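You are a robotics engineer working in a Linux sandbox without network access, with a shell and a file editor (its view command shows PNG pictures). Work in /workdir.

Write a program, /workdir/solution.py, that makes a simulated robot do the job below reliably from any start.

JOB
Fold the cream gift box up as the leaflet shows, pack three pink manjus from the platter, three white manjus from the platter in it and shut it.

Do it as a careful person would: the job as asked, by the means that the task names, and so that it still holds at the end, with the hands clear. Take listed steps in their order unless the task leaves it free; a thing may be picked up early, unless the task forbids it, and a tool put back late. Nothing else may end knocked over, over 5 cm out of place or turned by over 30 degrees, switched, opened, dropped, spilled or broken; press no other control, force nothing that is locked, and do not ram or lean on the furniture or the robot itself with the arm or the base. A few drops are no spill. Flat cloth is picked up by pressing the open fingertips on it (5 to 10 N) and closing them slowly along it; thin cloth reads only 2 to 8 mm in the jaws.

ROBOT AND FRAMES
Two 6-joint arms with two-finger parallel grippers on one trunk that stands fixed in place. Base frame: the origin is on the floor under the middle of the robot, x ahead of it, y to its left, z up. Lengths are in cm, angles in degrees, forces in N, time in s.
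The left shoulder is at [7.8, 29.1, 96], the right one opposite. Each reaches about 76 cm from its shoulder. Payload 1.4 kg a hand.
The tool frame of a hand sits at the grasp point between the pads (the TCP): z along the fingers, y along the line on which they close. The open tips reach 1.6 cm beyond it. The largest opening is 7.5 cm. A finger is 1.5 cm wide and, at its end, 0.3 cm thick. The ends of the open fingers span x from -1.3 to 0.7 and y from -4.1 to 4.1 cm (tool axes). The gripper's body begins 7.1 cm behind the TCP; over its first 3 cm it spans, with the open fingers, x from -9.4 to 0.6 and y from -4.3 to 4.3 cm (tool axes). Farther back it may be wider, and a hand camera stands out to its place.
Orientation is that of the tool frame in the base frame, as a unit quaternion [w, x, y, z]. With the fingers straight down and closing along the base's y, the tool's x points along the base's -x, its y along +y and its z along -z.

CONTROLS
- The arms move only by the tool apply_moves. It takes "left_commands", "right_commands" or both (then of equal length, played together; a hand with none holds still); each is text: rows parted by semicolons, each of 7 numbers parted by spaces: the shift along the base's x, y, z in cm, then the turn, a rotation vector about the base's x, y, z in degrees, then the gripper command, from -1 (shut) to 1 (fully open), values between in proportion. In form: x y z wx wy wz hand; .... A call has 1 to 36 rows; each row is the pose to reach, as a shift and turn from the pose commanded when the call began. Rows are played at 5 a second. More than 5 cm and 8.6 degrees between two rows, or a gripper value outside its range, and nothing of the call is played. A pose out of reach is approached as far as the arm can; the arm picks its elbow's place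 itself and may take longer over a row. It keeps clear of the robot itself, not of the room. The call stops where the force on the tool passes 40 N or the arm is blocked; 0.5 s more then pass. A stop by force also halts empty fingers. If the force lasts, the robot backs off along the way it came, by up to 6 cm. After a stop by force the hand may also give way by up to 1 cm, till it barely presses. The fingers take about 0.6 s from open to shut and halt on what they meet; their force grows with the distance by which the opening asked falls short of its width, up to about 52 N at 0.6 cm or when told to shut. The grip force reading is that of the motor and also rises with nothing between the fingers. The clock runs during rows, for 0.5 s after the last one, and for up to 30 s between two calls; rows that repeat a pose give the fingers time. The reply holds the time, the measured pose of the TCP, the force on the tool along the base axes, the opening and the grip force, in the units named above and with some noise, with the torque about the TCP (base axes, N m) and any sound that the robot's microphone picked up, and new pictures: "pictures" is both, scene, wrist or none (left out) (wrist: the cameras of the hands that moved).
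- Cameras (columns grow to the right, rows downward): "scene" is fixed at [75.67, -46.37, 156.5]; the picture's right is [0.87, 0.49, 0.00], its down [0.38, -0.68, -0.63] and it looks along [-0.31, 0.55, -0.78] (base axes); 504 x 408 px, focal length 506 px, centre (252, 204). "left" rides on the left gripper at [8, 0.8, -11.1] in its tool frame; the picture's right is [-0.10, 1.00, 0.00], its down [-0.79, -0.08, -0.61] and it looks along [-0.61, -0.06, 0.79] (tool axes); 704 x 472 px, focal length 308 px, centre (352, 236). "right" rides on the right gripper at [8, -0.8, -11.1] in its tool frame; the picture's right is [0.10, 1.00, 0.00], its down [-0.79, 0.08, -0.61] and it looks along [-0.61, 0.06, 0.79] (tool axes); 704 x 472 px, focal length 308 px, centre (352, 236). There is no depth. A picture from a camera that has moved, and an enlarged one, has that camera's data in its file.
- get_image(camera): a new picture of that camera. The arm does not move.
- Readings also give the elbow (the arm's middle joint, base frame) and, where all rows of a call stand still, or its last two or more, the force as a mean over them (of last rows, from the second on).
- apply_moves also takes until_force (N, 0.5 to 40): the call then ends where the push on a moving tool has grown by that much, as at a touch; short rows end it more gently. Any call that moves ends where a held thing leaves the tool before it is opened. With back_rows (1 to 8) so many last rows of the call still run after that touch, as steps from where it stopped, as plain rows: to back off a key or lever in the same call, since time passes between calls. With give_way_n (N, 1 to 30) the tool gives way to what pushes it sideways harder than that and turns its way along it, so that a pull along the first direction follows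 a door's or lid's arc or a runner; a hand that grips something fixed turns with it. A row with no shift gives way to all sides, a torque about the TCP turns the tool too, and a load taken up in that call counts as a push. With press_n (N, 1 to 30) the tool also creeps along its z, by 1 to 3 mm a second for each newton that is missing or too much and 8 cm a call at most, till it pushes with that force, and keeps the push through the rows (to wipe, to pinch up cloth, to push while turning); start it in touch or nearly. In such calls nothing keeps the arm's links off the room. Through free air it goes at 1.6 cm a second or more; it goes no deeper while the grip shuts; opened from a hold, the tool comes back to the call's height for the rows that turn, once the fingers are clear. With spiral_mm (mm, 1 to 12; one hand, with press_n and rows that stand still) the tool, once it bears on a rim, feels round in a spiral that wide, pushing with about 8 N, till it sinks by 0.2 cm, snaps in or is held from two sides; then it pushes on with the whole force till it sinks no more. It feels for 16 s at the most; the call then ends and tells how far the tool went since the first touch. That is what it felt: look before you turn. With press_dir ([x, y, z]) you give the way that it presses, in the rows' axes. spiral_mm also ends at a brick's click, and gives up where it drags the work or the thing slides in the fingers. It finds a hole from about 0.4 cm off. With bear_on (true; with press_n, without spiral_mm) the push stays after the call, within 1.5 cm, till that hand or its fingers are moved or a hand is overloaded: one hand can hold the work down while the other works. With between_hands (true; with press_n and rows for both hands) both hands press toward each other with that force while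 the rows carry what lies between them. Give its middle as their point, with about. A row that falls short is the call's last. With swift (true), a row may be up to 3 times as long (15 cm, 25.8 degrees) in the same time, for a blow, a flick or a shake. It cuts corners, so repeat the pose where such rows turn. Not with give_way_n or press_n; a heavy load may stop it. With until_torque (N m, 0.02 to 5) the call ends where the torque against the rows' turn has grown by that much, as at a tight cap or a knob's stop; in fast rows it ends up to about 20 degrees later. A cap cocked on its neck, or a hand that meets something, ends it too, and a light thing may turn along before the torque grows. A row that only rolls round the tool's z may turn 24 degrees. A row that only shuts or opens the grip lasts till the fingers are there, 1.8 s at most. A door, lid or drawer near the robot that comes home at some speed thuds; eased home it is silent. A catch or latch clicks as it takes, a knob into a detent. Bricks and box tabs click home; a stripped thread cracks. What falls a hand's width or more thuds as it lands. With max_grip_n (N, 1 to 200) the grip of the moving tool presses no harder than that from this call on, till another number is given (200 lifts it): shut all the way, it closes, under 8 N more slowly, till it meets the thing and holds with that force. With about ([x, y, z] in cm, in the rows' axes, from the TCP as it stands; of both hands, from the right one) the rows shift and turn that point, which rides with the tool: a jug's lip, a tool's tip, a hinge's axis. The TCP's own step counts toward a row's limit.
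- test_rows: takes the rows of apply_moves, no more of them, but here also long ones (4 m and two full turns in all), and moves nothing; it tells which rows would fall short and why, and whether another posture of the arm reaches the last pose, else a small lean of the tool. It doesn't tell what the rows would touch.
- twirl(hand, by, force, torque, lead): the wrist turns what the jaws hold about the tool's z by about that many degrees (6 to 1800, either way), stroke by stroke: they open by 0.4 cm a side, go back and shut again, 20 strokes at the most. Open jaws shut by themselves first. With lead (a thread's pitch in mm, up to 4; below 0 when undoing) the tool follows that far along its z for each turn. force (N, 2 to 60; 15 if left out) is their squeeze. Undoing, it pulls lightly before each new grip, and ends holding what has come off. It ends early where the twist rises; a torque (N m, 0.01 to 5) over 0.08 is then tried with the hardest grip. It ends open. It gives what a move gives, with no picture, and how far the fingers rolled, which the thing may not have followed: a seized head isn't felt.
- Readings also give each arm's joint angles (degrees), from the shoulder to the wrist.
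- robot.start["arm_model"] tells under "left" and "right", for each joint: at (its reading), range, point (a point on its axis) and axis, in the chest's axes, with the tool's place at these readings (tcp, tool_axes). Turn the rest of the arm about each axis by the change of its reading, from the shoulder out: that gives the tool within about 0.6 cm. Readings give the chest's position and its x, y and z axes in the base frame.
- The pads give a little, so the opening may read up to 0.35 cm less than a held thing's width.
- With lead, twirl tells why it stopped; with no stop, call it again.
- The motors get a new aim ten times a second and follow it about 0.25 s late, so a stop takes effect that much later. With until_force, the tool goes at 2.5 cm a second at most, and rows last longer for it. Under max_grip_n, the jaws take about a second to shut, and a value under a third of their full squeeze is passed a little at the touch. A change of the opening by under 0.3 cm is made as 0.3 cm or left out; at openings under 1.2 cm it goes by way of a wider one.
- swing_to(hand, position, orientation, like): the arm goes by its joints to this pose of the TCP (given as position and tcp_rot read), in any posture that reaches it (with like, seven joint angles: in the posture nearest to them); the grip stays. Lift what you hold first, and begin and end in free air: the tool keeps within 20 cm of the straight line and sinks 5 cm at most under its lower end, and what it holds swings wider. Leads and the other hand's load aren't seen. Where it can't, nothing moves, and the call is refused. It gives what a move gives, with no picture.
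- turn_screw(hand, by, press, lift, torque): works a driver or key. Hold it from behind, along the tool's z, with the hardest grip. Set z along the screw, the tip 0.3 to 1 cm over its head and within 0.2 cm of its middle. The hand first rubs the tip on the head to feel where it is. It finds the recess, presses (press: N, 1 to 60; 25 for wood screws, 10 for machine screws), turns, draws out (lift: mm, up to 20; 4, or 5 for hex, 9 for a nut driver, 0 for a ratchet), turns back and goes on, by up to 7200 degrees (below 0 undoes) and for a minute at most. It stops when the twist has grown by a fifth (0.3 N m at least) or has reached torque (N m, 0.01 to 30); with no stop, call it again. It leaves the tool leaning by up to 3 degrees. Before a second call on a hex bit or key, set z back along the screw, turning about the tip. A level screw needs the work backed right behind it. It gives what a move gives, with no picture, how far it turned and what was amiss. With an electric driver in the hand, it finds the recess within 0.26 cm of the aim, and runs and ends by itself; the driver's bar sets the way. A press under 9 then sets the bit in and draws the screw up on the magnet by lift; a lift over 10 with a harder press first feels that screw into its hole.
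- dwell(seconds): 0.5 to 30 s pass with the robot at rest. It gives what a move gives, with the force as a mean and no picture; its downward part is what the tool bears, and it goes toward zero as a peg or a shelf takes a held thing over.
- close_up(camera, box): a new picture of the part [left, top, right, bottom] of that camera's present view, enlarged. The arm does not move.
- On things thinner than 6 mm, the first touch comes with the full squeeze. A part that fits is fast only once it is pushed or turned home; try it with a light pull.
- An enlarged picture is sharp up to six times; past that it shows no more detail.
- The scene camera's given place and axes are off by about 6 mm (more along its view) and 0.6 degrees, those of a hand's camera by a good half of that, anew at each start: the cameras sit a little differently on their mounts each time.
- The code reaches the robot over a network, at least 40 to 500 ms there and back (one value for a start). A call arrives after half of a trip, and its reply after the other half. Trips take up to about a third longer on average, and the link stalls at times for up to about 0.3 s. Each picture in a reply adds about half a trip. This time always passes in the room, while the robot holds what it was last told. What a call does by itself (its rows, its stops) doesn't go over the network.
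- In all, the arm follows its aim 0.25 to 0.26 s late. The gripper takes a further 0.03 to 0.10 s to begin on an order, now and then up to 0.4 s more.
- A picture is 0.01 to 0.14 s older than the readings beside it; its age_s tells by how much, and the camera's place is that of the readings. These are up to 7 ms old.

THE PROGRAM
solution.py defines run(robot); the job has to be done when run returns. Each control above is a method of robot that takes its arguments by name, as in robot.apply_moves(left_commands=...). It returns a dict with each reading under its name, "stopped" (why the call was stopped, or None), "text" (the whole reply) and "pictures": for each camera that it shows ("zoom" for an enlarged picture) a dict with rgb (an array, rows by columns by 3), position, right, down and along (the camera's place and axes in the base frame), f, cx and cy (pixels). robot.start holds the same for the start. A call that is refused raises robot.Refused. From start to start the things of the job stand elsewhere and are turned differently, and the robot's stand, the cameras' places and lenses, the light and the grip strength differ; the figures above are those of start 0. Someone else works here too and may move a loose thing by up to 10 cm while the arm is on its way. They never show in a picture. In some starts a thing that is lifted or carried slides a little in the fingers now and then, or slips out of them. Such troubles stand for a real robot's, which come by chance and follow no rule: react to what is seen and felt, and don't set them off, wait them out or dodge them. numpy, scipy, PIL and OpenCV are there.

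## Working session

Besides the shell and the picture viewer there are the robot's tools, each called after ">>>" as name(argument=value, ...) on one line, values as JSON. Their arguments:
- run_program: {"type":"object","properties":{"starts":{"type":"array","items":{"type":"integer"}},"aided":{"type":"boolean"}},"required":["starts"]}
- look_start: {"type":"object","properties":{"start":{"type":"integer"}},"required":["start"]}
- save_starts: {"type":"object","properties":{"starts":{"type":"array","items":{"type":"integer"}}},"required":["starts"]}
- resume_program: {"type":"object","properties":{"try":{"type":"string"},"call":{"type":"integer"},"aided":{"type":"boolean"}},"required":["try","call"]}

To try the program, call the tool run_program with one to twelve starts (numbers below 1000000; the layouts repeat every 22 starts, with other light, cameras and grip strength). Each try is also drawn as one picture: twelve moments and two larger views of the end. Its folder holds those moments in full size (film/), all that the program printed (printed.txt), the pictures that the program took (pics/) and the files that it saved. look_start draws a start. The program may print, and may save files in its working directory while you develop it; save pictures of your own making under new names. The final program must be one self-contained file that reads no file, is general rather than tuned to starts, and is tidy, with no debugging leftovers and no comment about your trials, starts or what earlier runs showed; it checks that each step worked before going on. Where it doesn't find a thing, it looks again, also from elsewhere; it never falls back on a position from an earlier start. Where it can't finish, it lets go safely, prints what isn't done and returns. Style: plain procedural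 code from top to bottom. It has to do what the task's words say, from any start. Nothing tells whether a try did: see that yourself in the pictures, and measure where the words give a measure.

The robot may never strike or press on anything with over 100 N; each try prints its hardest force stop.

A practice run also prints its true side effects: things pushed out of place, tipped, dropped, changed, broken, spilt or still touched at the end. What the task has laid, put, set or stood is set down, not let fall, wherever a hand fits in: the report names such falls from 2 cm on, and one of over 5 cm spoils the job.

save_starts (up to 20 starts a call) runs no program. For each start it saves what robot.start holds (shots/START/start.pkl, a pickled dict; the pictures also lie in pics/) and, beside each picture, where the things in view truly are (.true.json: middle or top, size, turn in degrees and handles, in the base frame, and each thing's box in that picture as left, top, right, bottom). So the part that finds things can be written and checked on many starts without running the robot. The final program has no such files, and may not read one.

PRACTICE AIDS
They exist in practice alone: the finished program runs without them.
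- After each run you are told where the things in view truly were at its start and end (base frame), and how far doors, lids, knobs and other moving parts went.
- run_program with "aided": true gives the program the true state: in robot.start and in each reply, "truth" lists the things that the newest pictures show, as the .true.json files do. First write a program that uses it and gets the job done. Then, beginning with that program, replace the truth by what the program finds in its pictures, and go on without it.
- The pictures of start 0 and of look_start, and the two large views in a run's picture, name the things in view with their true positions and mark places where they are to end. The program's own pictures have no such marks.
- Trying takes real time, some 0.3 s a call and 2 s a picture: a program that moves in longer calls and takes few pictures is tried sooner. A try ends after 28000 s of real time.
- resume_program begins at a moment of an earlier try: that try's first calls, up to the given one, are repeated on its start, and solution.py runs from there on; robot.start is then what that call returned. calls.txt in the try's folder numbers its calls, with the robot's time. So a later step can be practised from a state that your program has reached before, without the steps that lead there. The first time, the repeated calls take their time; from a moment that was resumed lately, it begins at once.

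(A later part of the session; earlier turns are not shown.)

```bash
cd /workdir/dev; wc -l core.py body.py model.py boxfk.py room.py edge.py vis0.py devlib.py cal0.py f5.py f6.py e1*.py; cat core.py
```

```text
  253 core.py
   30 body.py
   23 model.py
   33 boxfk.py
  180 room.py
   43 edge.py
   41 vis0.py
   44 devlib.py
   29 cal0.py
  283 f5.py
   83 f6.py
   14 e1.py
   13 e10.py
    6 e11.py
   18 e12.py
   14 e13.py
    3 e14.py
    7 e15.py
    8 e16.py
    7 e17.py
 1132 total
import re
from functools import lru_cache
from itertools import product

import numpy as np
import cv2
from scipy.ndimage import map_coordinates
from scipy.optimize import least_squares
from scipy.spatial.distance import cdist
from scipy.spatial.transform import Rotation

HANDS = ('left', 'right')
OTHER = {'left': 'right', 'right': 'left'}
SIDE = {'left': 1, 'right': -1}
TABLE = 72.0
JOINTS = [0, 1, 3, 4, 5, 6]
CHEST = np.array([0.0, 0.0, 96.0])
LAG = np.array([0.33, 0.8, 0.45, 0.35, 0.45, 0.3])
GIVE = np.degrees(1 / np.array([80.0, 80.0, 80.0, 10.0, 10.0, 10.0]))
MASSES = np.triu(np.ones((6, 6)))[:, 1:] * [0.137, 0.098, 0.044, 0.039, 0.088]
MASS_PLACES = (np.eye(6)[1:] + np.eye(6)[[2, 3, 3, 4, 5]]) / 2
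TIP = np.array([0.0, 0.0, 1.6])
UP = np.array([0.0, 0.0, 1.0])
SKEW = np.cross(np.eye(3), np.eye(3)[:, None]).reshape(3, 9)
S = {}


class Trouble(Exception):
    """A step that could not be done."""


# ---------------------------------------------------------------- geometry

def unit(v):
    v = np.array(v, float)
    return v / np.sqrt(dot(v, v))[..., None]


def dot(a, b):
    return (a * b).sum(-1)


def cross(a, b):
    return apply(skew(a), b)


def skew(v):
    return (v @ SKEW).reshape(*v.shape[:-1], 3, 3)


def apply(R, v):
    return (R @ np.asarray(v, float)[..., None])[..., 0]


def turn(v):
    """Rotation matrices of rotation vectors in degrees."""
    v = np.radians(v)
    K, a = skew(v), np.sqrt(dot(v, v) + 1e-16)[..., None, None]
    return np.eye(3) + np.sin(a) / a * K + 2 * (np.sin(a / 2) / a) ** 2 * K @ K


def rotvec(R):
    v = np.array([R[2, 1] - R[1, 2], R[0, 2] - R[2, 0], R[1, 0] - R[0, 1]]) / 2
    sine, cosine = np.sqrt(v @ v), (R[0, 0] + R[1, 1] + R[2, 2] - 1) / 2
    if cosine < -0.9:
        return np.degrees(Rotation.from_matrix(R).as_rotvec())
    return np.degrees(v * np.arctan2(sine, cosine) / max(sine, 1e-15))


def frame(z, x):
    """Tool axes from the fingers' direction and a hint for its x axis."""
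    z = unit(z)
    x = unit(x - z * dot(z, x)[..., None])
    return np.stack([x, cross(z, x), z + 0 * x], -1)


# ---------------------------------------------------------------- arm model

def chain(h, q):
    """Nominal TCP, tool axes, joint points and joint axes at one or many sets of angles."""
    m = S['arm'][h]
    R = turn(m['axis'] * (q - m['at'])[..., None])
    for j in range(1, 6):
        R[..., j, :, :] = R[..., j - 1, :, :] @ R[..., j, :, :]
    links = apply(R, np.diff(m['point'], axis=0, append=[m['tcp']]))
    ends = CHEST + m['point'][0] + np.cumsum(links, -2)
    return ends[..., 5, :], R[..., 5, :, :] @ m['axes'], ends - links, apply(R, m['axis'])


def gravity_torques(O, P, A):
    centres = MASS_PLACES @ P
    centres[..., 4, :] += 4 * O[..., 2]
    return cross(A, MASSES @ centres - MASSES.sum(1)[:, None] * P)[..., 2] * -1


def true_chain(h, q, cal=None):
    """As chain, with the joint offsets, the sag and the mounting found by calibration."""
    c = S['cal'][h] if cal is None else cal
    T, O, P, A = chain(h, q + c[0:6] + c[6:12] * gravity_torques(*chain(h, q)[1:]))
    R, pivot = turn(c[12:15]), np.array([40.0, 15.0, 72.0])
    shift = pivot + c[15:18] - R @ pivot
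    return (T + O @ c[18:21]) @ R.T + shift, R @ O, P @ R.T + shift, A @ R.T


def solve(h, p, R, q, model=true_chain, rounds=40):
    """Joint angles for a TCP pose, and how far they fall short of it."""
    lo, hi = S['arm'][h]['range']
    for _ in range(rounds):
        T, O, P, A = model(h, q)
        e = np.r_[p - T, 20 * np.radians(rotvec(R @ O.T))]
        if np.abs(e).max() < 0.005:
            break
        J = np.r_[cross(A, T - P).T, 20 * A.T]
        d = np.degrees(np.linalg.solve(J.T @ J + 0.3 * np.eye(6), J.T @ e))
        q = np.clip(q + d * min(1, 25 / np.abs(d).max()), lo + 1.5, hi - 1.5)
    return q, np.abs(e).max()


def reading(h):
    r = S['reply']
    w, x, y, z = r[h + '_tcp_rot']
    return np.array(r[h + '_position'], float), Rotation.from_quat([x, y, z, w]).as_matrix()


def joints(h):
    """Measured joint angles, with the play of the first joint taken off."""
    q = np.array(S['reply'][h + '_joint angles'])[JOINTS]
    q[0] -= 0.16 * np.tanh((S['sent'][h][0] - q[0]) / 0.1)
    return q


def pose(h):
    """Where the middle between the fingertips truly is, and the tool's axes."""
    T, O = true_chain(h, joints(h))[:2]
    return T + O @ TIP, O


# ---------------------------------------------------------------- motion

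def begin(robot):
    S.update(robot=robot, reply=robot.start, arm={}, cal={}, sent={}, command={}, aim={}, grip={}, lag={}, push={}, mount={}, things={}, angle={})
    for h in HANDS:
        m = robot.start['arm_model'][h]
        part = {k: np.array(m[k], float)[JOINTS] for k in ('at', 'point', 'axis', 'range')}
        S['arm'][h] = dict(at=part['at'], point=part['point'], axis=unit(part['axis']),
                           range=part['range'].T, tcp=np.array(m['tcp']),
                           axes=Rotation.from_matrix(np.array(m['tool_axes']).T).as_matrix())
        S['cal'][h] = CAL_MEAN.copy()
        S['grip'][h] = 7.5
        restart(h)


def restart(h):
    """Take the measured pose as the commanded one, as the robot does at a stop."""
    S['sent'][h] = np.array(S['reply'][h + '_joint angles'])[JOINTS]
    S['command'][h] = chain(h, S['sent'][h])[:2]
    S['aim'][h] = S['sent'][h].copy()
    S['lag'][h], S['push'][h] = np.zeros(6), np.zeros(3)


def call(name, **arguments):
    reply = getattr(S['robot'], name)(**arguments)
    if 'left_position' in reply:
        S['reply'] = reply
    return reply


def aim(h):
    """The fingertip pose that the hand was last sent to."""
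    T, O = true_chain(h, S['aim'][h])[:2]
    return T + O @ TIP, O


def way(p=None, R=None, gap=None, push=None, **angle):
    """A waypoint: fingertip place, tool axes, opening and a force to exert. None keeps the last."""
    return dict(p=None if p is None else np.array(p, float), R=R, gap=gap, push=push, angle=angle)


def plan(paths, speed=3.0, spin=6.0):
    """Rows of joint angles, opening and force that lead through the waypoints of each hand."""
    rows = {h: [] for h in paths}
    last = {h: (*aim(h), S['grip'][h], S['push'][h], S['aim'][h]) for h in paths}
    for i in range(max(len(v) for v in paths.values())):
        goal, n = {}, 1
        for h, path in paths.items():
            w = path[i] if i < len(path) else way()
            goal[h] = [old if w[k] is None else w[k] for k, old in zip(('p', 'R', 'gap', 'push'), last[h])]
            n = max(n, np.linalg.norm(goal[h][0] - last[h][0]) / speed,
                    np.linalg.norm(rotvec(goal[h][1] @ last[h][1].T)) / spin,
                    np.linalg.norm(np.subtract(goal[h][3], last[h][3])) / 2.0)
        n = int(np.ceil(n - 1e-3))
        for h in paths:
            p0, R0, gap0, push0, q = last[h]
            p1, R1, gap1, push1 = goal[h]
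            for f in np.arange(1, n + 1) / n:
                R = turn(f * rotvec(R1 @ R0.T)) @ R0
                q, short = solve(h, p0 + f * (p1 - p0) - R @ TIP, R, q)
                if short > 0.3:
                    raise Trouble('the %s hand cannot reach %s' % (h, np.round(p1, 1)))
                rows[h].append((q, gap0 + f * (gap1 - gap0), push0 + f * (np.array(push1) - push0)))
            last[h] = (p1, R1, gap1, np.array(push1, float), q)
    return rows


def led(h, q, push):
    """The joint angles to ask for so that the soft joints exert a force at q."""
    T, O, P, A = chain(h, q)
    lo, hi = S['arm'][h]['range']
    torque = apply(cross(A, (T + O @ TIP)[..., None, :] - P), push) / 100
    return np.clip(q + torque * (GIVE + S['cal'][h][6:12]), lo + 1.1, hi - 1.1)


def play(rows, hold=0, **options):
    """Send planned rows, leading each joint by its friction and by the force it is to exert."""
    rows = {h: r + r[-1:] * hold for h, r in rows.items()}
    for first in range(0, len(next(iter(rows.values()))), 36):
        commands, states = {}, {}
        for h in rows:
            lines, (p0, R0), states[h] = [], S['command'][h], []
            for q, gap, push in rows[h][first:first + 36]:
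                S['lag'][h] = np.clip(S['lag'][h] + 4 * (q - S['aim'][h]), -LAG, LAG)
                S['sent'][h], S['aim'][h], S['grip'][h], S['push'][h] = led(h, q, push) + S['lag'][h], q, gap, push
                S['command'][h] = p, R = chain(h, S['sent'][h])[:2]
                states[h].append({k: S[k][h] for k in ('sent', 'aim', 'grip', 'push', 'command')})
                lines.append(' '.join('%.3f' % v for v in (*(p - p0), *rotvec(R @ R0.T), np.clip(gap / 3.75 - 1, -1, 1))))
            commands[h + '_commands'] = '; '.join(lines)
        reply = call('apply_moves', pictures='none', **commands, **options)
        short = re.search(r'out of reach[^:]*: rows? (\d+)', reply['text'])
        for h in rows:
            if reply['stopped']:
                restart(h)
            elif short:
                for k, value in states[h][int(short.group(1)) - 1].items():
                    S[k][h] = value
        if reply['stopped'] or short:
            raise Trouble('the move ended early: %s' % (reply['stopped'] or 'out of reach'))


def move(speed=3.0, spin=6.0, hold=0, options=None, **paths):
    play(plan({h: w if isinstance(w, list) else [w] for h, w in paths.items()}, speed, spin), hold, **(options or {}))


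# ---------------------------------------------------------------- calibration
# joint offsets, sag per N m, base turn and shift, tool shift, camera turn and shift
CAL_MEAN = np.r_[np.zeros(6), 0, 0.05, 0.03, 0.52, 0.6, 0, 0, -0.9, 0, 0, 0, 0.3, np.zeros(9)]
CAL_SPREAD = np.r_[1, 1, 1, 1.5, 1.5, 4, 1e-3, 0.02, 0.04, 0.1, 0.3, 1e-3, [0.6] * 3, [0.8] * 3, [0.1] * 3, [0.35] * 3, [0.35] * 3]


def camera_pose(h, q, cal=None):
    c = S['cal'][h] if cal is None else cal
    T, O = true_chain(h, q, c)[:2]
    R, t = S['mount'][h]
    return O @ turn(c[21:24]) @ R, T + O @ (t + c[24:27])
```

```bash
cd /workdir/dev; cat body.py model.py boxfk.py room.py
```

```text
# ---------------------------------------------------------------- the hand as balls (x, [y,] z, radius in tool axes)
FINGER = np.array([(0.45, 1.45, 0.11), (-0.4, 1.45, 0.11), (0.3, 0, 0.25), (-1.7, 0, 0.25), (0.25, -1.3, 0.37),
                   (-1.3, -1.3, 0.37), (-2.8, -1.3, 0.37), (0, -3, 0.7), (-2, -3, 0.7), (-3.9, -3, 0.7),
                   (-0.5, -5.9, 1.2), (-2.5, -5.5, 1.2), (-4.5, -5.1, 1.2), (-6.5, -5.7, 1.1), (-8.5, -6.2, 1.0)])
HAND = np.array([(x, s * r, z, r) for s in (1, -1) for x, z, r in FINGER]
                + [(x, y, -8.2, 1.3) for x in (-0.5, -3, -5.7, -8.3) for y in (-3.2, -1.1, 1.1, 3.2)]
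                + [(-4.4, 0, z, 3.0) for z in (-11, -14, -17, -20)] + [(-7.8, 0, -10.3, 1.4)]
                + [(x, y, -8.2, 1.0) for x in (-1.5, -7.3) for y in (-4.7, 4.7)]
                + [(x, 0, -12.3, 0.8) for x in (0, 2, 4, 6)] + [(8.7, 0, -12.2, 1.9)])
ON_FINGER = np.arange(len(HAND) + 6) < 2 * len(FINGER)
SLIDE = np.outer(np.sign(HAND[:, 1]) * (1 * ON_FINGER[:-6] - (np.abs(HAND[:, 1]) > 4.5)), [0, 0.5, 0])
MARGIN = np.r_[np.where(HAND[:, 2] < -10.5, 1.0, 1.8), [1.0] * 6]
RADII = np.r_[HAND[:, 3], 3.8, 4.0, 4.5, 4.5, 5, 5]
BULK = [10, 14, 25, 29, 30, 33, 42, 45, 47, 49, 56, 59, 60, 61, 63]


def balls(h, q, gap, model=true_chain):
    """Centres of the balls that make up the hand and the forearm."""
    T, O, P, _ = model(h, q)
    local = HAND[:, :3] + np.asarray(gap)[..., None, None] * SLIDE
    wrist, z = P[..., 4, :], O[..., 2]
    motor = wrist + 2 * unit(cross(z, cross(wrist - P[..., 5, :], z)))
    forearm = P[..., 3:4, :] + np.linspace(0, 1, 5)[:, None] * (P[..., 2:3, :] - P[..., 3:4, :])
    return np.concatenate([T[..., None, :] + local @ O.swapaxes(-1, -2), motor[..., None, :], forearm], -2)


def box_distance(points, half):
    d = np.maximum(np.abs(points) - half, 0)
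    return np.sqrt(dot(d, d))
import numpy as np
# name: (parent, hinge point, hinge axis, outline) in flat blank coordinates
def mirror(P): return [(-x,y) for x,y in P][::-1]
EAR=[(10.45,7.35),(15.0,7.35),(15.0,11.25),(14.0,13.2),(10.45,13.2)]
WING=[(9.75,13.35),(10.55,13.65),(11.75,14.55),(13.05,16.3),(13.95,18.15),(13.95,24.75),(9.75,26.35)]
PANELS={
 'base':(None,(0,7.65),(-1,0),[(-10.15,-7.65),(10.15,-7.65),(10.15,7.65),(-10.15,7.65)]),
 'rs':('base',(10.15,0),(0,-1),[(10.15,-7.35),(15.2,-7.35),(15.2,7.35),(10.15,7.35)]),
 'ls':('base',(-10.15,0),(0,1),mirror([(10.15,-7.35),(15.2,-7.35),(15.2,7.35),(10.15,7.35)])),
 'rbe':('rs',(0,7.33),(1,0),EAR),
 'lbe':('ls',(0,7.33),(1,0),mirror(EAR)),
 'rfe':('rs',(0,-7.33),(-1,0),[(x,-y) for x,y in EAR][::-1]),
 'lfe':('ls',(0,-7.33),(-1,0),[(-x,-y) for x,y in EAR]),
 'fw':('base',(0,-7.65),(-1,0),[(-10.25,-12.75),(10.25,-12.75),(10.25,-7.65),(-10.25,-7.65)]),
 'wt':('fw',(0,-12.75),(-1,0),[(-9.85,-13.44),(9.85,-13.44),(9.85,-12.75),(-9.85,-12.75)]),
 'iw':('wt',(0,-13.44),(-1,0),[(-9.55,-18.22),(-7.2,-18.22),(-7.2,-18.52),(-3.95,-18.52),(-3.95,-18.22),(3.95,-18.22),(3.95,-18.52),(7.2,-18.52),(7.2,-18.22),(9.55,-18.22),(9.85,-13.44),(-9.85,-13.44)]),
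 'bw':('base',(0,7.65),(1,0),[(-10.15,7.65),(10.15,7.65),(10.15,12.78),(-10.15,12.78)]),
 'l':('bw',(0,12.78),(1,0),[(-9.75,12.78),(9.75,12.78),(9.75,27.1),(-9.75,27.1)]),
 'rlw':('l',(9.75,0),(0,-1),WING),
 'llw':('l',(-9.75,0),(0,1),mirror(WING)),
 'lf':('l',(0,27.1),(1,0),[(-9.2,27.1),(9.2,27.1),(8.05,31.35),(-8.05,31.35)]),
}
SLOTS=[[(3.75,-7.15),(7.4,-7.15),(7.4,-6.69),(3.75,-6.69)],[(-3.75,-7.15),(-7.4,-7.15),(-7.4,-6.69),(-3.75,-6.69)]]

# ---------------------------------------------------------------- the box
MIDDLES = {name: np.r_[(np.min(v[3], 0) + np.max(v[3], 0)) / 2, 0.15] for name, v in PANELS.items()}
HALVES = np.array([np.r_[np.ptp(v[3], axis=0) / 2, 0.15] for v in PANELS.values()])


def panel_poses(angle):
    """For each panel, the turn and shift that take its flat place to its folded one (box frame)."""
    poses = {}
    for name, (parent, point, axis, _) in PANELS.items():
        R, t = poses.get(parent, (np.eye(3), np.zeros(3)))
        hinge, Rh = np.array([*point, 0.15]), turn(np.array([*axis, 0.0]) * angle.get(name, 0.0))
        poses[name] = R @ Rh, t + R @ (hinge - Rh @ hinge)
    return poses


def on_panel(name, x, y, **changes):
    """A point in the middle of the card and the panel's axes, in the base frame."""
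    R, t = panel_poses({**S['angle'], **changes})[name]
    o, B = S['box']
    return o + B @ (R @ [x, y, 0.15] + t), B @ R


def touching(R, edge, normal, outward, depth):
    """Fingertip place at which the shut fingers, reaching over a panel's edge by depth, touch its face; and where they do."""
    tips = np.array([(x, y, 0) for x in (0.6, -0.55) for y in (0.22, -0.22)]) @ R.T
    rays = np.array([(x, y, -1) for x in (0, -0.9) for y in (0.175, -0.175)]) @ R.T
    sunk = -depth - (tips @ outward).min()
    length = np.clip(-(tips @ outward + sunk) / np.maximum(rays @ outward, 1e-3), 0, 4)
    corners = np.r_[tips, tips + length[:, None] * rays]
    first = corners[np.argmax(corners @ normal)]
    p = edge + sunk * outward - (0.15 + first @ normal) * normal
    return p, p + first

# ---------------------------------------------------------------- finding room
BAR = np.array([(4, 0, 83.9), (12, 42, 2.4)])
WHY = [0]


def radial(h, p):
    return unit((p - [6, SIDE[h] * 30, 0]) * [1, 1, 0])


def tool(h, p, pitch, side=0, roll=0):
    """Tool axes pitched away from the shoulder, leant sideways and rolled."""
    r = radial(h, p)
    return turn(side * r) @ turn(-pitch * cross(UP, r)) @ frame(-UP, -r) @ turn(np.multiply.outer(roll, UP))


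def posture(h, p, R, spare=5.0):
    """Rough joint angles for fingertip poses, or None where one of them is out of reach."""
    wrist, z = p + R @ [-4.4, 0, -18.3], R[..., 2]
    r = radial(h, wrist)
    across = cross(UP, r)
    link = unit(z - across * dot(z, across)[..., None])
    d = wrist - 7.4 * link - [6, SIDE[h] * 30, 96] - 2 * r
    cosine = (dot(d, d) - 26.4 ** 2 - 25.2 ** 2) / (2 * 26.4 * 25.2)
    if np.abs(cosine).max() > 0.985:
        return None
    bend = np.arccos(cosine)
    shoulder = np.arctan2(dot(d, r), d[..., 2]) - np.arctan2(25.2 * np.sin(bend), 26.4 + 25.2 * cosine)
    pitch = np.arctan2(dot(link, r), link[..., 2]) % (2 * np.pi)
    axis = cross(link, across)
    q = np.stack([-SIDE[h] * np.arctan2(r[..., 1], r[..., 0]), shoulder, bend + 0.24, pitch - shoulder - bend - 0.24,
                  np.arccos(-SIDE[h] * dot(z, across)),
                  -SIDE[h] * np.arctan2(dot(R[..., 1], axis), -dot(R[..., 0], axis))], -1)
    q = np.degrees(q) - S['cal'][h][:6]
    lo, hi = S['arm'][h]['range']
    return q if np.all(q > lo + spare) and np.all(q < hi - spare) else None


@lru_cache(maxsize=512)
def slabs(angles):
    """Axes and middles of the panels in the box frame."""
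    poses = panel_poses(dict(angles))
    return np.array([R for R, _ in poses.values()]), np.array([t + R @ MIDDLES[k] for k, (R, t) in poses.items()])


def clearance(h, q, gap, angles=({},), touch=(), push=None):
    """The room that the arm has to the robot, the table and the things on it at each posture; and its balls."""
    true, asked = balls(h, q, gap), balls(h, q if push is None else led(h, q, push), gap, chain)
    free = {False: -RADII, True: 99 * ON_FINGER - RADII}
    room = {'robot': np.minimum(box_distance(asked - BAR[0], BAR[1]) - MARGIN, box_distance(true - BAR[0], BAR[1]) - 0.5) - RADII,
            'post': (box_distance(asked - [6, SIDE[h] * 30, 91], [1.5, 1.5, 5]) - 5.2 - RADII)[:, :-2],
            'table': true[..., 2] - TABLE + free['table' in touch]}
    for name, (centre, axes, half) in S['things'].items():
        room[name] = box_distance((true - centre) @ axes, half) + free[name in touch]
    room = {name: r.min(-1) for name, r in room.items()}
    if 'box' in S:
        o, B = S['box']
        R, t = map(np.array, zip(*[slabs(tuple({**S['angle'], **angle}.items())) for angle in angles]))
        away = box_distance((((true - o) @ B)[:, None] - t[:, :, None]) @ R, HALVES[:, None]) - RADII
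        flat = (R[..., 2, 2] > 0.99) & (t[..., 2] < 0.5) & ('table' in touch)
        away += 99 * (flat | [name in touch for name in PANELS])[..., None] * ON_FINGER
        room.update(zip(PANELS, away.min(-1).T))
    WHY[0] = min((r.min(), k) for k, r in room.items())
    return np.min(list(room.values()), 0), np.array([true, asked])


def apart(a, b, some=slice(None)):
    """The room between two arms, for each posture of the second."""
    a, b, r = a[:, :, some], b[:, :, some], RADII[some]
    gaps = [(cdist(b[i].reshape(-1, 3), a[i].reshape(-1, 3)) - np.tile(r, a.shape[1])).min(1) for i in (0, 1)]
    return (np.minimum(*gaps).reshape(-1, len(r)) - r).min(1) - 0.7


def rate(h, path, touch):
    """The least room along a path, and the balls that the arm fills on it."""
    q = posture(h, np.array([w['p'] for w in path]), np.array([w['R'] for w in path]))
    if q is None:
        return -99.0, None
    push = np.array([np.zeros(3) if w['push'] is None else w['push'] for w in path])
    room, filled = clearance(h, q, [w['gap'] for w in path], [w['angle'] for w in path], touch, push)
    return room.min(), filled


def ranked(options, enough=1.5, keep=200):
    """Options (cost, hand, path, what may be touched) that have room, best first by room less cost."""
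    found = []
    for cost, h, path, touch in sorted(options, key=lambda o: o[0]):
        room, filled = rate(h, path, touch)
        if room > -0.3:
            found.append(dict(cost=cost, hand=h, path=path, room=min(room, enough), balls=filled, why=WHY[0]))
        if len(found) >= keep:
            break
    return sorted(found, key=lambda o: o['cost'] - o['room'])


def choose(options, what):
    found = ranked(options)
    if not found:
        raise Trouble('no room to ' + what)
    debug(what, found[0])
    return found[0]


def choose_pair(options, helpers, what, extra=lambda a, b: 0.0):
    """The best working path together with a place for the other hand."""
    best, support = (-99.0,), {}
    for a in ranked(options):
        h = OTHER[a['hand']]
        if h not in support:
            support[h] = ranked(helpers(h), keep=600)
        if a['room'] - a['cost'] <= best[0] or not support[h]:
            continue
        bounds = apart(a['balls'][:, ::-3], np.stack([b['balls'][:, -2] for b in support[h]], 1), BULK)
        for b, bound in zip(support[h], bounds):
            room, cost = min(a['room'], b['room']), a['cost'] + b['cost']
            if bound > -0.3 and min(room, bound) - cost > best[0] and min(room, bound) - cost - extra(a, b) > best[0]:
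                room = min(room, apart(a['balls'], b['balls'][:, -3:]).min())
                if room > -0.3:
                    best = max(best, (room - cost - extra(a, b), a, b), key=lambda o: o[0])
    if len(best) == 1:
        raise Trouble('no room to ' + what)
    debug(what, *best[1:])
    return best[1:]


def joint_rows(h, stops, gap):
    """Rows that lead through the given joint angles."""
    rows = []
    for a, b in zip(stops, stops[1:]):
        marks = [chain(h, a + f * (b - a)) for f in np.linspace(0, 1, 5)]
        steps = max(max(np.linalg.norm(u[0] - v[0]) / 3.0, np.linalg.norm(rotvec(u[1] @ v[1].T)) / 6.0)
                    for u, v in zip(marks, marks[1:]))
        n = max(1, int(np.ceil(4 * steps)))
        rows += [(a + f * (b - a), gap, np.zeros(3)) for f in np.arange(1, n + 1) / n]
    return rows


def exact(h, p, R):
    q = posture(h, p, R, spare=2.0)
    if q is not None:
        q, short = solve(h, p - R @ TIP, R, q)
        if short < 0.1:
            return q
    return None


def travel(h, p, R, gap=None):
    """Bring a hand through free air to a fingertip pose."""
    gap = S['grip'][h] if gap is None else gap
    start, goal, k = S['aim'][h], exact(h, p, R), OTHER[h]
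    if goal is None:
        raise Trouble('the %s hand cannot reach %s' % (h, np.round(p, 1)))
    other = clearance(k, S['aim'][k][None], S['grip'][k], push=S['push'][k])[1]

    def raised(point, axes, height):
        rise = max(0.0, TABLE + height - point[2])
        found = (exact(h, point + rise * UP - back * rise * radial(h, point), axes) for back in (0.0, 0.5, 1.0))
        return [q for q in found if q is not None][:1]

    best = -99.0, None
    for via, height in product(([], [exact(h, *parked(h))]), (0, 8, 12, 17, 23)):
        rows = joint_rows(h, [start] + raised(*aim(h), height) + via + raised(p, R, height) + [goal], gap)
        room, filled = clearance(h, np.array([start] + [row[0] for row in rows]), gap)
        room, steps = np.minimum(room, apart(other, filled)), 0.4 * np.arange(len(room))
        score = (room - np.minimum(2.0, np.minimum(room[0] + steps, room[-1] + steps[::-1]))).min()
        best = max(best, (score, rows), key=lambda o: o[0])
        if score > -0.2:
            break
    if best[0] < -0.2: print('   travel score', h, round(best[0], 1))
    play({h: best[1]})


def parked(h):
    p = np.array([28.0, 48.0 if h == 'left' else -32.0, 88.0])
    return p, tool(h, p, 15)


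def park(*hands):
    for h in hands:
        travel(h, *parked(h))
```

```bash
cd /workdir/dev; cat f5.py
```

```text
# ---------------------------------------------------------------- folding
def sync():
    if globals().get('DRY'): return
    call('get_image',camera='scene'); S['box']=tbox()
    for k,v in D['T'].items():
        if 'now' in v: S['angle'][k]=v['now']
    print('   sync',S['box'][0][:2],D['T']['box']['yaw'],{k:round(v) for k,v in S['angle'].items() if abs(v)>0.5})

def dev_things():
    m=np.array([x['centre'] for x in D['manju']]); c=m.mean(0); T=turn([0,0,-45])
    S['things']={'platter':(np.array([c[0],c[1],73.8]),T,np.array([7,11,1.8])),
                 'leaflet':(np.array([c[0],c[1],86.0])+T@[-24.5,46,0],T,np.array([21,11,14.0]))}

def leaning(z, camera):
    """Tool axes from directions in the box frame."""
    return frame(V(*z), V(*camera))


def holds(spots, path, force=16.0):
    """Ways for a hand to press the base down at one of the spots while the path is played."""
    strongest = max((w['push'] * [1, 1, 0] for w in path if w['push'] is not None), key=np.linalg.norm)
    moments = [dict(w, push=-force * UP) for w, v in zip(path, path[1:] + [way()]) if w['angle'] != v['angle']] + [way(push=-force * UP - 0.7 * strongest)]

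    def helpers(h):
        options = []
        for x, y, extra in spots:
            p = W(x, y, 0.3)
            for pitch in (-15, 0, 15, 25, 35, 45):
                for side in (-30, -15, 0, 15, 30):
                    for roll in (-90, -45, 0, 45, 90):
                        R = tool(h, p, pitch, side, roll)
                        cost = extra + abs(pitch) / 60 + abs(side) / 40 + abs(roll) / 300
                        path = [dict(w, p=p, R=R, gap=0.0) for w in moments] + [way(p - 2.5 * R[:, 2], R, 0.0)]
                        options.append((cost, h, path, ('table',)))
        return options
    return helpers


def press(b):
    h, w = b['hand'], b['path'][0]
    travel(h, w['p'] - 2.5 * w['R'][:, 2], w['R'], 0.0)
    move(speed=0.7, **{h: [way(w['p'] + 0.4 * UP), way(w['p'], push=w['push'])]})


def release(h):
    p, R = aim(h)
    move(speed=1.0, **{h: [way(push=np.zeros(3)), way(p - 2.5 * R[:, 2])]})


def work(a, b, path, speed=1.0, hold=0):
    """Play a path while the other hand presses and takes up most of the sideways force."""
    load = b['path'][0]['push']
    counter = [way(push=None if w['push'] is None else load - 0.7 * w['push'] * [1, 1, 0]) for w in path]
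    return move(speed=speed, hold=hold, **{a['hand']: path, b['hand']: counter})


def carry(centre, yaw):
    o, B = S['box']
    o2, B2 = np.array([*centre, TABLE]), turn([0, 0, yaw])
    options = []
    for h in HANDS:
        for name, sx in (('ls', -1), ('rs', 1)):
            if S['angle'].get(name, 0) > 45:
                for y in (-4, 0, 3, 5.5):
                    for camera in (-1, 1):
                        for lean in (0.0,):
                            R = leaning((-sx * lean, 0, -1), (0, camera, 0))
                            p = on_panel(name, sx * 13.2, y)[0]
                            options.append((abs(y - 3) / 10, h, [way(p - 4 * R[:, 2], R, 4.0), way(p, R, 4.0)], (name,)))
    for a in ranked(options):
        h, (above, grip) = a['hand'], a['path']
        goal = way(o2 + B2 @ B.T @ (grip['p'] - o) + 0.2 * UP, B2 @ B.T @ grip['R'], 4.0)
        S['box'] = o2, B2
        fits = rate(h, [goal, dict(goal, p=goal['p'] - 4 * goal['R'][:, 2])], ('ls', 'rs'))
        S['box'] = o, B
        if fits[0] > 0.3:
            break
    else:
        raise Trouble('no room to move the box')
    debug('carry', a)
    travel(h, above['p'], above['R'], 4.0)
    move(speed=1.0, hold=3, **{h: [grip, way(gap=0.0)]}); show('grip', [h])
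    move(speed=1.0, spin=3, hold=1, **{h: dict(goal, gap=0.0)})
    S['box'] = o2, B2; show('moved', [h])
    move(speed=1.0, **{h: [way(gap=3.0), way(), way(), way(goal['p'] - 4 * goal['R'][:, 2])]})
    park(h)


def fold_ear(name, last, depth=2.7, force=1.3):
    sx, sy, wall = (1 if name[0] == 'r' else -1), (1 if name[1] == 'b' else -1), name[0] + 's'
    now, first = S['angle'][wall], S['angle'].get(name, 0)
    angles = [first - 22] + list(np.linspace(first, last, 11))
    leans = np.interp(angles, [first, first + 30, 95, 150], [now, min(90, now + 8), min(90, now + 8), min(now, 72)])
    states = [{name: a, wall: s} for a, s in zip(angles, leans)]
    radii = np.interp(angles, [30, 90], [4.9, 4.3])
    places = [on_panel(name, sx * 15.0, sy * (7.33 + r), **state) for r, state in zip(radii, states)]
    options = []
    for h in HANDS:
        for pitch, side, roll, follow in product(range(-20, 31, 10), range(-24, 25, 12), range(-100, 101, 25), (0, 0.5, 1)):
            rolls = roll - sx * sy * follow * (np.clip(angles, first, 999) - (first + last) / 2)
            R, path, levers = tool(h, places[6][0], pitch, side), [], []
            if np.abs(rolls).max() > 115 or any(posture(h, places[i][0], R @ turn([0, 0, rolls[i]])) is None for i in (0, 6)):
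                continue
            for i, (state, (edge, P)) in enumerate(zip(states, places)):
                Ri = R @ turn([0, 0, rolls[i]])
                p, contact = touching(Ri, edge, P[:, 2], sx * P[:, 0], depth)
                p[2] = max(p[2], TABLE + 1.1)
                path.append(way(p, Ri, 0.0, force * np.clip(i / 4, 0, 1) * P[:, 2], **state))
                levers.append((edge - p) @ P[:, 2] + 1.5 * max(0, sy * P[:, 1] @ Ri[:, 0]) * (i < 5))
            slant = np.degrees(np.arccos(-R[:, 2] @ places[6][1][:, 0] * sx))
            cost = slant / 40 + 2 * max(levers[1:5]) + 0.8 * max(levers[5:]) + follow / 4 + (SIDE[h] == sx) / 4
            options.append((cost, h, [dict(path[0], p=path[0]['p'] + 3.5 * UP)] + path, (name, wall, 'table')))
    a, b = choose_pair(options, holds([(-sx * x, -sy * y, max(0, abs(y) - 5) / 15) for x in (0, 5.5) for y in (-10.5, -4.5, 0, 4.5, 10.5)], options[0][2], 10), 'fold the ' + name)
    h, path = a['hand'], a['path']
    press(b)
    travel(h, path[0]['p'], path[0]['R'], 0.0)
    work(a, b, path[1:8]); show('half', [h])
    work(a, b, path[8:], hold=1); show('over', [h])
    call('dwell', seconds=7)
    rest = 0.6 * last
    back = [dict(w, push=np.zeros(3)) for w in path[:0:-1] if w['angle'][name] > rest - 25]
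    work(a, b, back + [way(back[-1]['p'] + 3.5 * UP)]); show('back', [h])
    S['angle'][name] = rest
    release(b['hand'])
    park(h, b['hand'])



def finger(R, toward, point, gap, push, **angle):
    """A waypoint that puts the tip of one finger, the one that lies in the direction given, at a point."""
    return way(point - np.sign(R[:, 1] @ toward) * gap / 2 * R[:, 1], R, gap, push, **angle)


def brush(name, x, y, outward, states, camera, tilt, follow, lean, lift, squeeze):
    """Waypoints that raise a flat panel by the grip of one pad on its edge."""
    edge, P0 = on_panel(name, x, y)
    out = P0 @ [*outward, 0]
    along = cross(UP, out)
    R = frame(-UP - 0.07 * out + tilt * along, camera * along)
    path = [finger(R, out, edge + d * out + (z - 0.15) * UP, 6.5, -down * UP - inward * out)
            for d, z, down, inward in ((1.2, 2.5, 0, 0), (1.1, 0.5, 0, 0), (0.9, 0, 2.5, 0), (0, 0, 2.5, squeeze))]
    for i, state in enumerate(states):
        edge, P = on_panel(name, x, y, **state)
        Ri = turn(follow * rotvec(P @ P0.T)) @ turn(lean * i / len(states) * along) @ R
        path.append(finger(Ri, out, edge - 0.15 * P[:, 2], 6.5, P @ [-squeeze * outward[0], -squeeze * outward[1], lift], **state))
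    free = way(path[-1]['p'] + 1.5 * out, Ri, 6.5, np.zeros(3), **state)
    return path + [free, dict(free, p=free['p'] + 3 * UP)]


def scoop(name, x, y, outward, states, forces, camera, tilt, deep=1.3):
    """Waypoints that push a raised panel over: with a pad behind its edge, past the upright with the tip on its face."""
    out, path = V(*outward, 0), []
    along = cross(UP, out)
    for state, force in zip(states, forces):
        edge, P = on_panel(name, x, y, **state)
        r, t = P @ [*outward, 0], P[:, 2]
        lean = np.interp(r @ out, [0, 0.8], [0.07, 0.21])
        point = edge - 0.15 * t - deep * (unit(UP - lean * out) if r @ out > 0 else r)
        point[2] = max(point[2], TABLE + 0.2)
        push = force * unit(t - out * max(0, r @ out))
        path.append(finger(frame(-UP - lean * out + tilt * along, camera * along), out, point, 6.5, push, **state))
    before = dict(path[0], p=path[0]['p'] + 1.2 * out, push=np.zeros(3))
    return [dict(before, p=before['p'] + (deep + 2) * UP), before] + path


def perform(options, spots, what, press_n=16.0, extra=lambda a, b: 0.0):
    """Choose a path, hold the box down with the other hand and go to the path's beginning."""
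    a, b = choose_pair(options, holds(spots, options[0][2], press_n), what, extra)
    press(b)
    travel(a['hand'], *[a['path'][0][k] for k in ('p', 'R', 'gap')])
    return a, b


def finish(a, b):
    release(b['hand'])
    park(a['hand'], b['hand'])


def in_line(a, b):
    """The cost of holding beside the line of the working hand's push."""
    w = max((w for w in a['path'] if w['push'] is not None), key=lambda w: np.linalg.norm(w['push'][:2]))
    return abs(cross(w['p'] - b['path'][0]['p'], w['push'])[2]) / 40


def lift(options, spots, what, press_n=16.0):
    a, b = perform(options, spots, what, press_n, in_line)
    work(a, b, a['path'][1:4], 0.6); show('in', [a['hand']])
    work(a, b, a['path'][4:-2], 1.5); show('up', [a['hand']])
    call('dwell', seconds=2)
    work(a, b, a['path'][-2:])
    finish(a, b)


def bend(options, spots, what, seconds):
    a, b = perform(options, spots, what, 14.0, in_line)
    path = a['path']
    work(a, b, path[1:], hold=1); show('over', [a['hand']])
    call('dwell', seconds=seconds)
    back = [dict(w, push=np.zeros(3)) for w in path[-2:len(path) // 3:-1]]
    work(a, b, back + [way(back[-1]['p'] + 3.5 * UP)])
    finish(a, b)


def side_options(name, make):
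    sx = 1 if name == 'rs' else -1
    options = [(abs(y) / 12 + abs(tilt) * 20 + (SIDE[h] == sx), h, make(sx * 15.2, y, (sx, 0), camera, tilt), ('table', name, name[0] + 'fe', name[0] + 'be'))
               for h, y, camera, tilt in product(HANDS, range(-6, 7, 2), (-1, 1), (0, -0.1, 0.1))]
    return options, [(-sx * x, y, 0) for x in (3, 6) for y in (-5, -2.5, 0, 2.5, 5)]


def lift_side(name):
    states = [{name: a} for a in range(5, 31, 5)]
    lift(*side_options(name, lambda x, y, out, camera, tilt: brush(name, x, y, out, states, camera, tilt, 0.6, 0, 3.0, 11.0)), 'lift the ' + name)
    S['angle'][name] = 12


def bend_side(name, last):
    angles = np.linspace(S['angle'][name], last, max(4, int(last - S['angle'][name]) // 8))
    states, forces = [{name: a} for a in angles], np.interp(angles, [angles[0], angles[0] + 60, 128, 145], [1.5, 3.5, 4.5, 8])
    if last < 100: forces = 0 * forces + 1.0
    bend(*side_options(name, lambda x, y, out, camera, tilt: scoop(name, x, y, out, states, forces, camera, tilt, 1.6)), 'bend the ' + name, 8 if last > 100 else 0.5)
    S['angle'][name] = 85


def lift_front():
    states = [dict(fw=a, wt=0.15 * a, iw=0.15 * a) for a in (1, 2.5, 5, 8, 12, 16, 20, 24, 28, 32)]
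    options = [((SIDE[h] == sx) + (1 - follow), h, brush('iw', sx * 9.72, -15.5, (sx, 0), states, camera, 0, follow, 10, 1.5, 9.0), ('table', 'iw', 'wt', 'fw'))
               for h, sx, camera, follow in product(HANDS, (-1, 1), (-1, 1), (0, 0.3, 0.6))]
    lift(options, [(x, y, 0) for x in (-4, -2, 0, 2, 4) for y in (-6.5, -5, -3)], 'lift the front', 23.0)
    S['angle']['fw'] = 16


def bend_front():
    angles = np.linspace(S['angle']['fw'], 86, 9)
    states = [dict(fw=a, wt=b, iw=b) for a, b in zip(angles, np.interp(angles, [angles[0], angles[0] + 30], [0, 6]))]
    options = [(abs(x) / 12 + abs(tilt) * 5, h, scoop('iw', x, -18.22, (0, -1), states, [2.0] * 9, camera, tilt, 2.0), ('table', 'iw', 'wt', 'fw'))
               for h, x, camera, tilt in product(HANDS, (-2.5, 0, 2.5), (-1, 1), (0, -0.15, 0.15))]
    bend(options, [(x, y, max(0, y) / 5) for x in (-6, -3, 0, 3, 6) for y in (-1, 1.5, 4)], 'raise the front', 3)
    S['angle']['fw'] = 50


def trimmed(a, b, w, limit=8.0, within=0.45):
    """Go to a waypoint, adding to the push what the hand's error shows to be missing. Tells whether it got there."""
    h = a['hand']
    for _ in range(5):
        work(a, b, [dict(w, push=w['push'] + a['trim'])], 0.6)
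        T, O, P, A = chain(h, S['aim'][h])
        J, error = np.radians(cross(A, T + O @ TIP - P)), aim(h)[0] - pose(h)[0]
        trim = a['trim'] + 0.7 * np.linalg.solve(0.573 * J.T @ (GIVE[:, None] * J), error)
        a['trim'] = trim * min(1, limit / max(np.linalg.norm(trim), 1e-6))
        if np.linalg.norm(error) < within:
            return True
    return False


def roll_front(reach=3.9):
    inward, options = V(0, 1, 0), []
    now = S['angle']['fw']
    states = [(now - 10, 0, 0, 0), (now, 0, 0, 0), ((now + 86) / 2, 3, 3, 1), (85, 6, 6, 1.5), (87, 14, 11, 2), (87, 30, 13, 2.5), (87, 46, 13, 3), (88, 60, 14, 4),
              (88, 62, 25, 6), (88, 58, 42, 7), (88, 54, 59, 8), (88, 52, 75, 8), (89, 52, 90, 8), (89, 56, 100, 8)]
    for h, x, camera, tilt, lean in product(HANDS, (-2.5, 0, 2.5), (-1, 1), (0, -0.15, 0.15), (0.1, 0.2)):
        path = []
        for fw, wt, iw, force in states:
            R = leaning((tilt, lean * np.interp(wt + iw, [100, 150], [1, 0]), -1), (camera, 0, 0))
            state = dict(fw=fw, wt=wt, iw=iw)
            point, P = on_panel('iw', x, -13.44 - reach, **state)
            point = point - 0.15 * P[:, 2] - np.interp(wt + iw, [0, 12, 76, 92], [0.55, 0.3, 0.22, 0]) * inward
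            wall = on_panel('fw', x, -12.75, **state)[0] - 0.15 * inward
            gap = np.clip((point - wall) @ R[:, 1] * np.sign(R[:, 1] @ inward) + np.interp(wt + iw, [70, 100], [0.8, 0]), 0, 7.5) * (wt > 10)
            path.append(finger(R, inward, point, gap, force * P[:, 2] * ([1, 1, 1] if wt + iw < 90 else [0, 0, 1]), **state))
        options.append((abs(x) / 12 + abs(tilt) * 5 + (0.2 - lean) * 3, h, [dict(path[0], p=path[0]['p'] + 3 * UP)] + path, ('iw', 'wt', 'fw', 'rfe', 'lfe')))
    a, b = perform(options, [(x, y, max(0, y - 2) / 5) for x in (-6, -3, 0, 3, 6) for y in (2, 4, 5.5)], 'roll the front')
    h, path = a['hand'], a['path'][1:]
    a['trim'] = np.zeros(3)
    work(a, b, path[:3])
    for i in range(3, len(path)):
        ok = trimmed(a, b, path[i]); show(str(states[i][:3]) + str((S['box'][1].T @ a['trim']).round()), [h]) if i > 5 else 0
    move(hold=4, options=dict(max_grip_n=25), **{h: way(gap=0.0, push=-5 * UP)}); show('squeeze', [h]); zoom(W(3, -6, 3), 70)
    call('dwell', seconds=5); sync()
    move(speed=0.7, **{h: [way(push=np.zeros(3)), way(gap=3.0), way(), way(), way(aim(h)[0] + 6 * UP)]}); show('off', [h])
    S['angle'].update(fw=90, wt=90, iw=90, rs=90, ls=90, rfe=90, lfe=90)
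    finish(a, b); zoom(W(3, -6, 3), 70)
```

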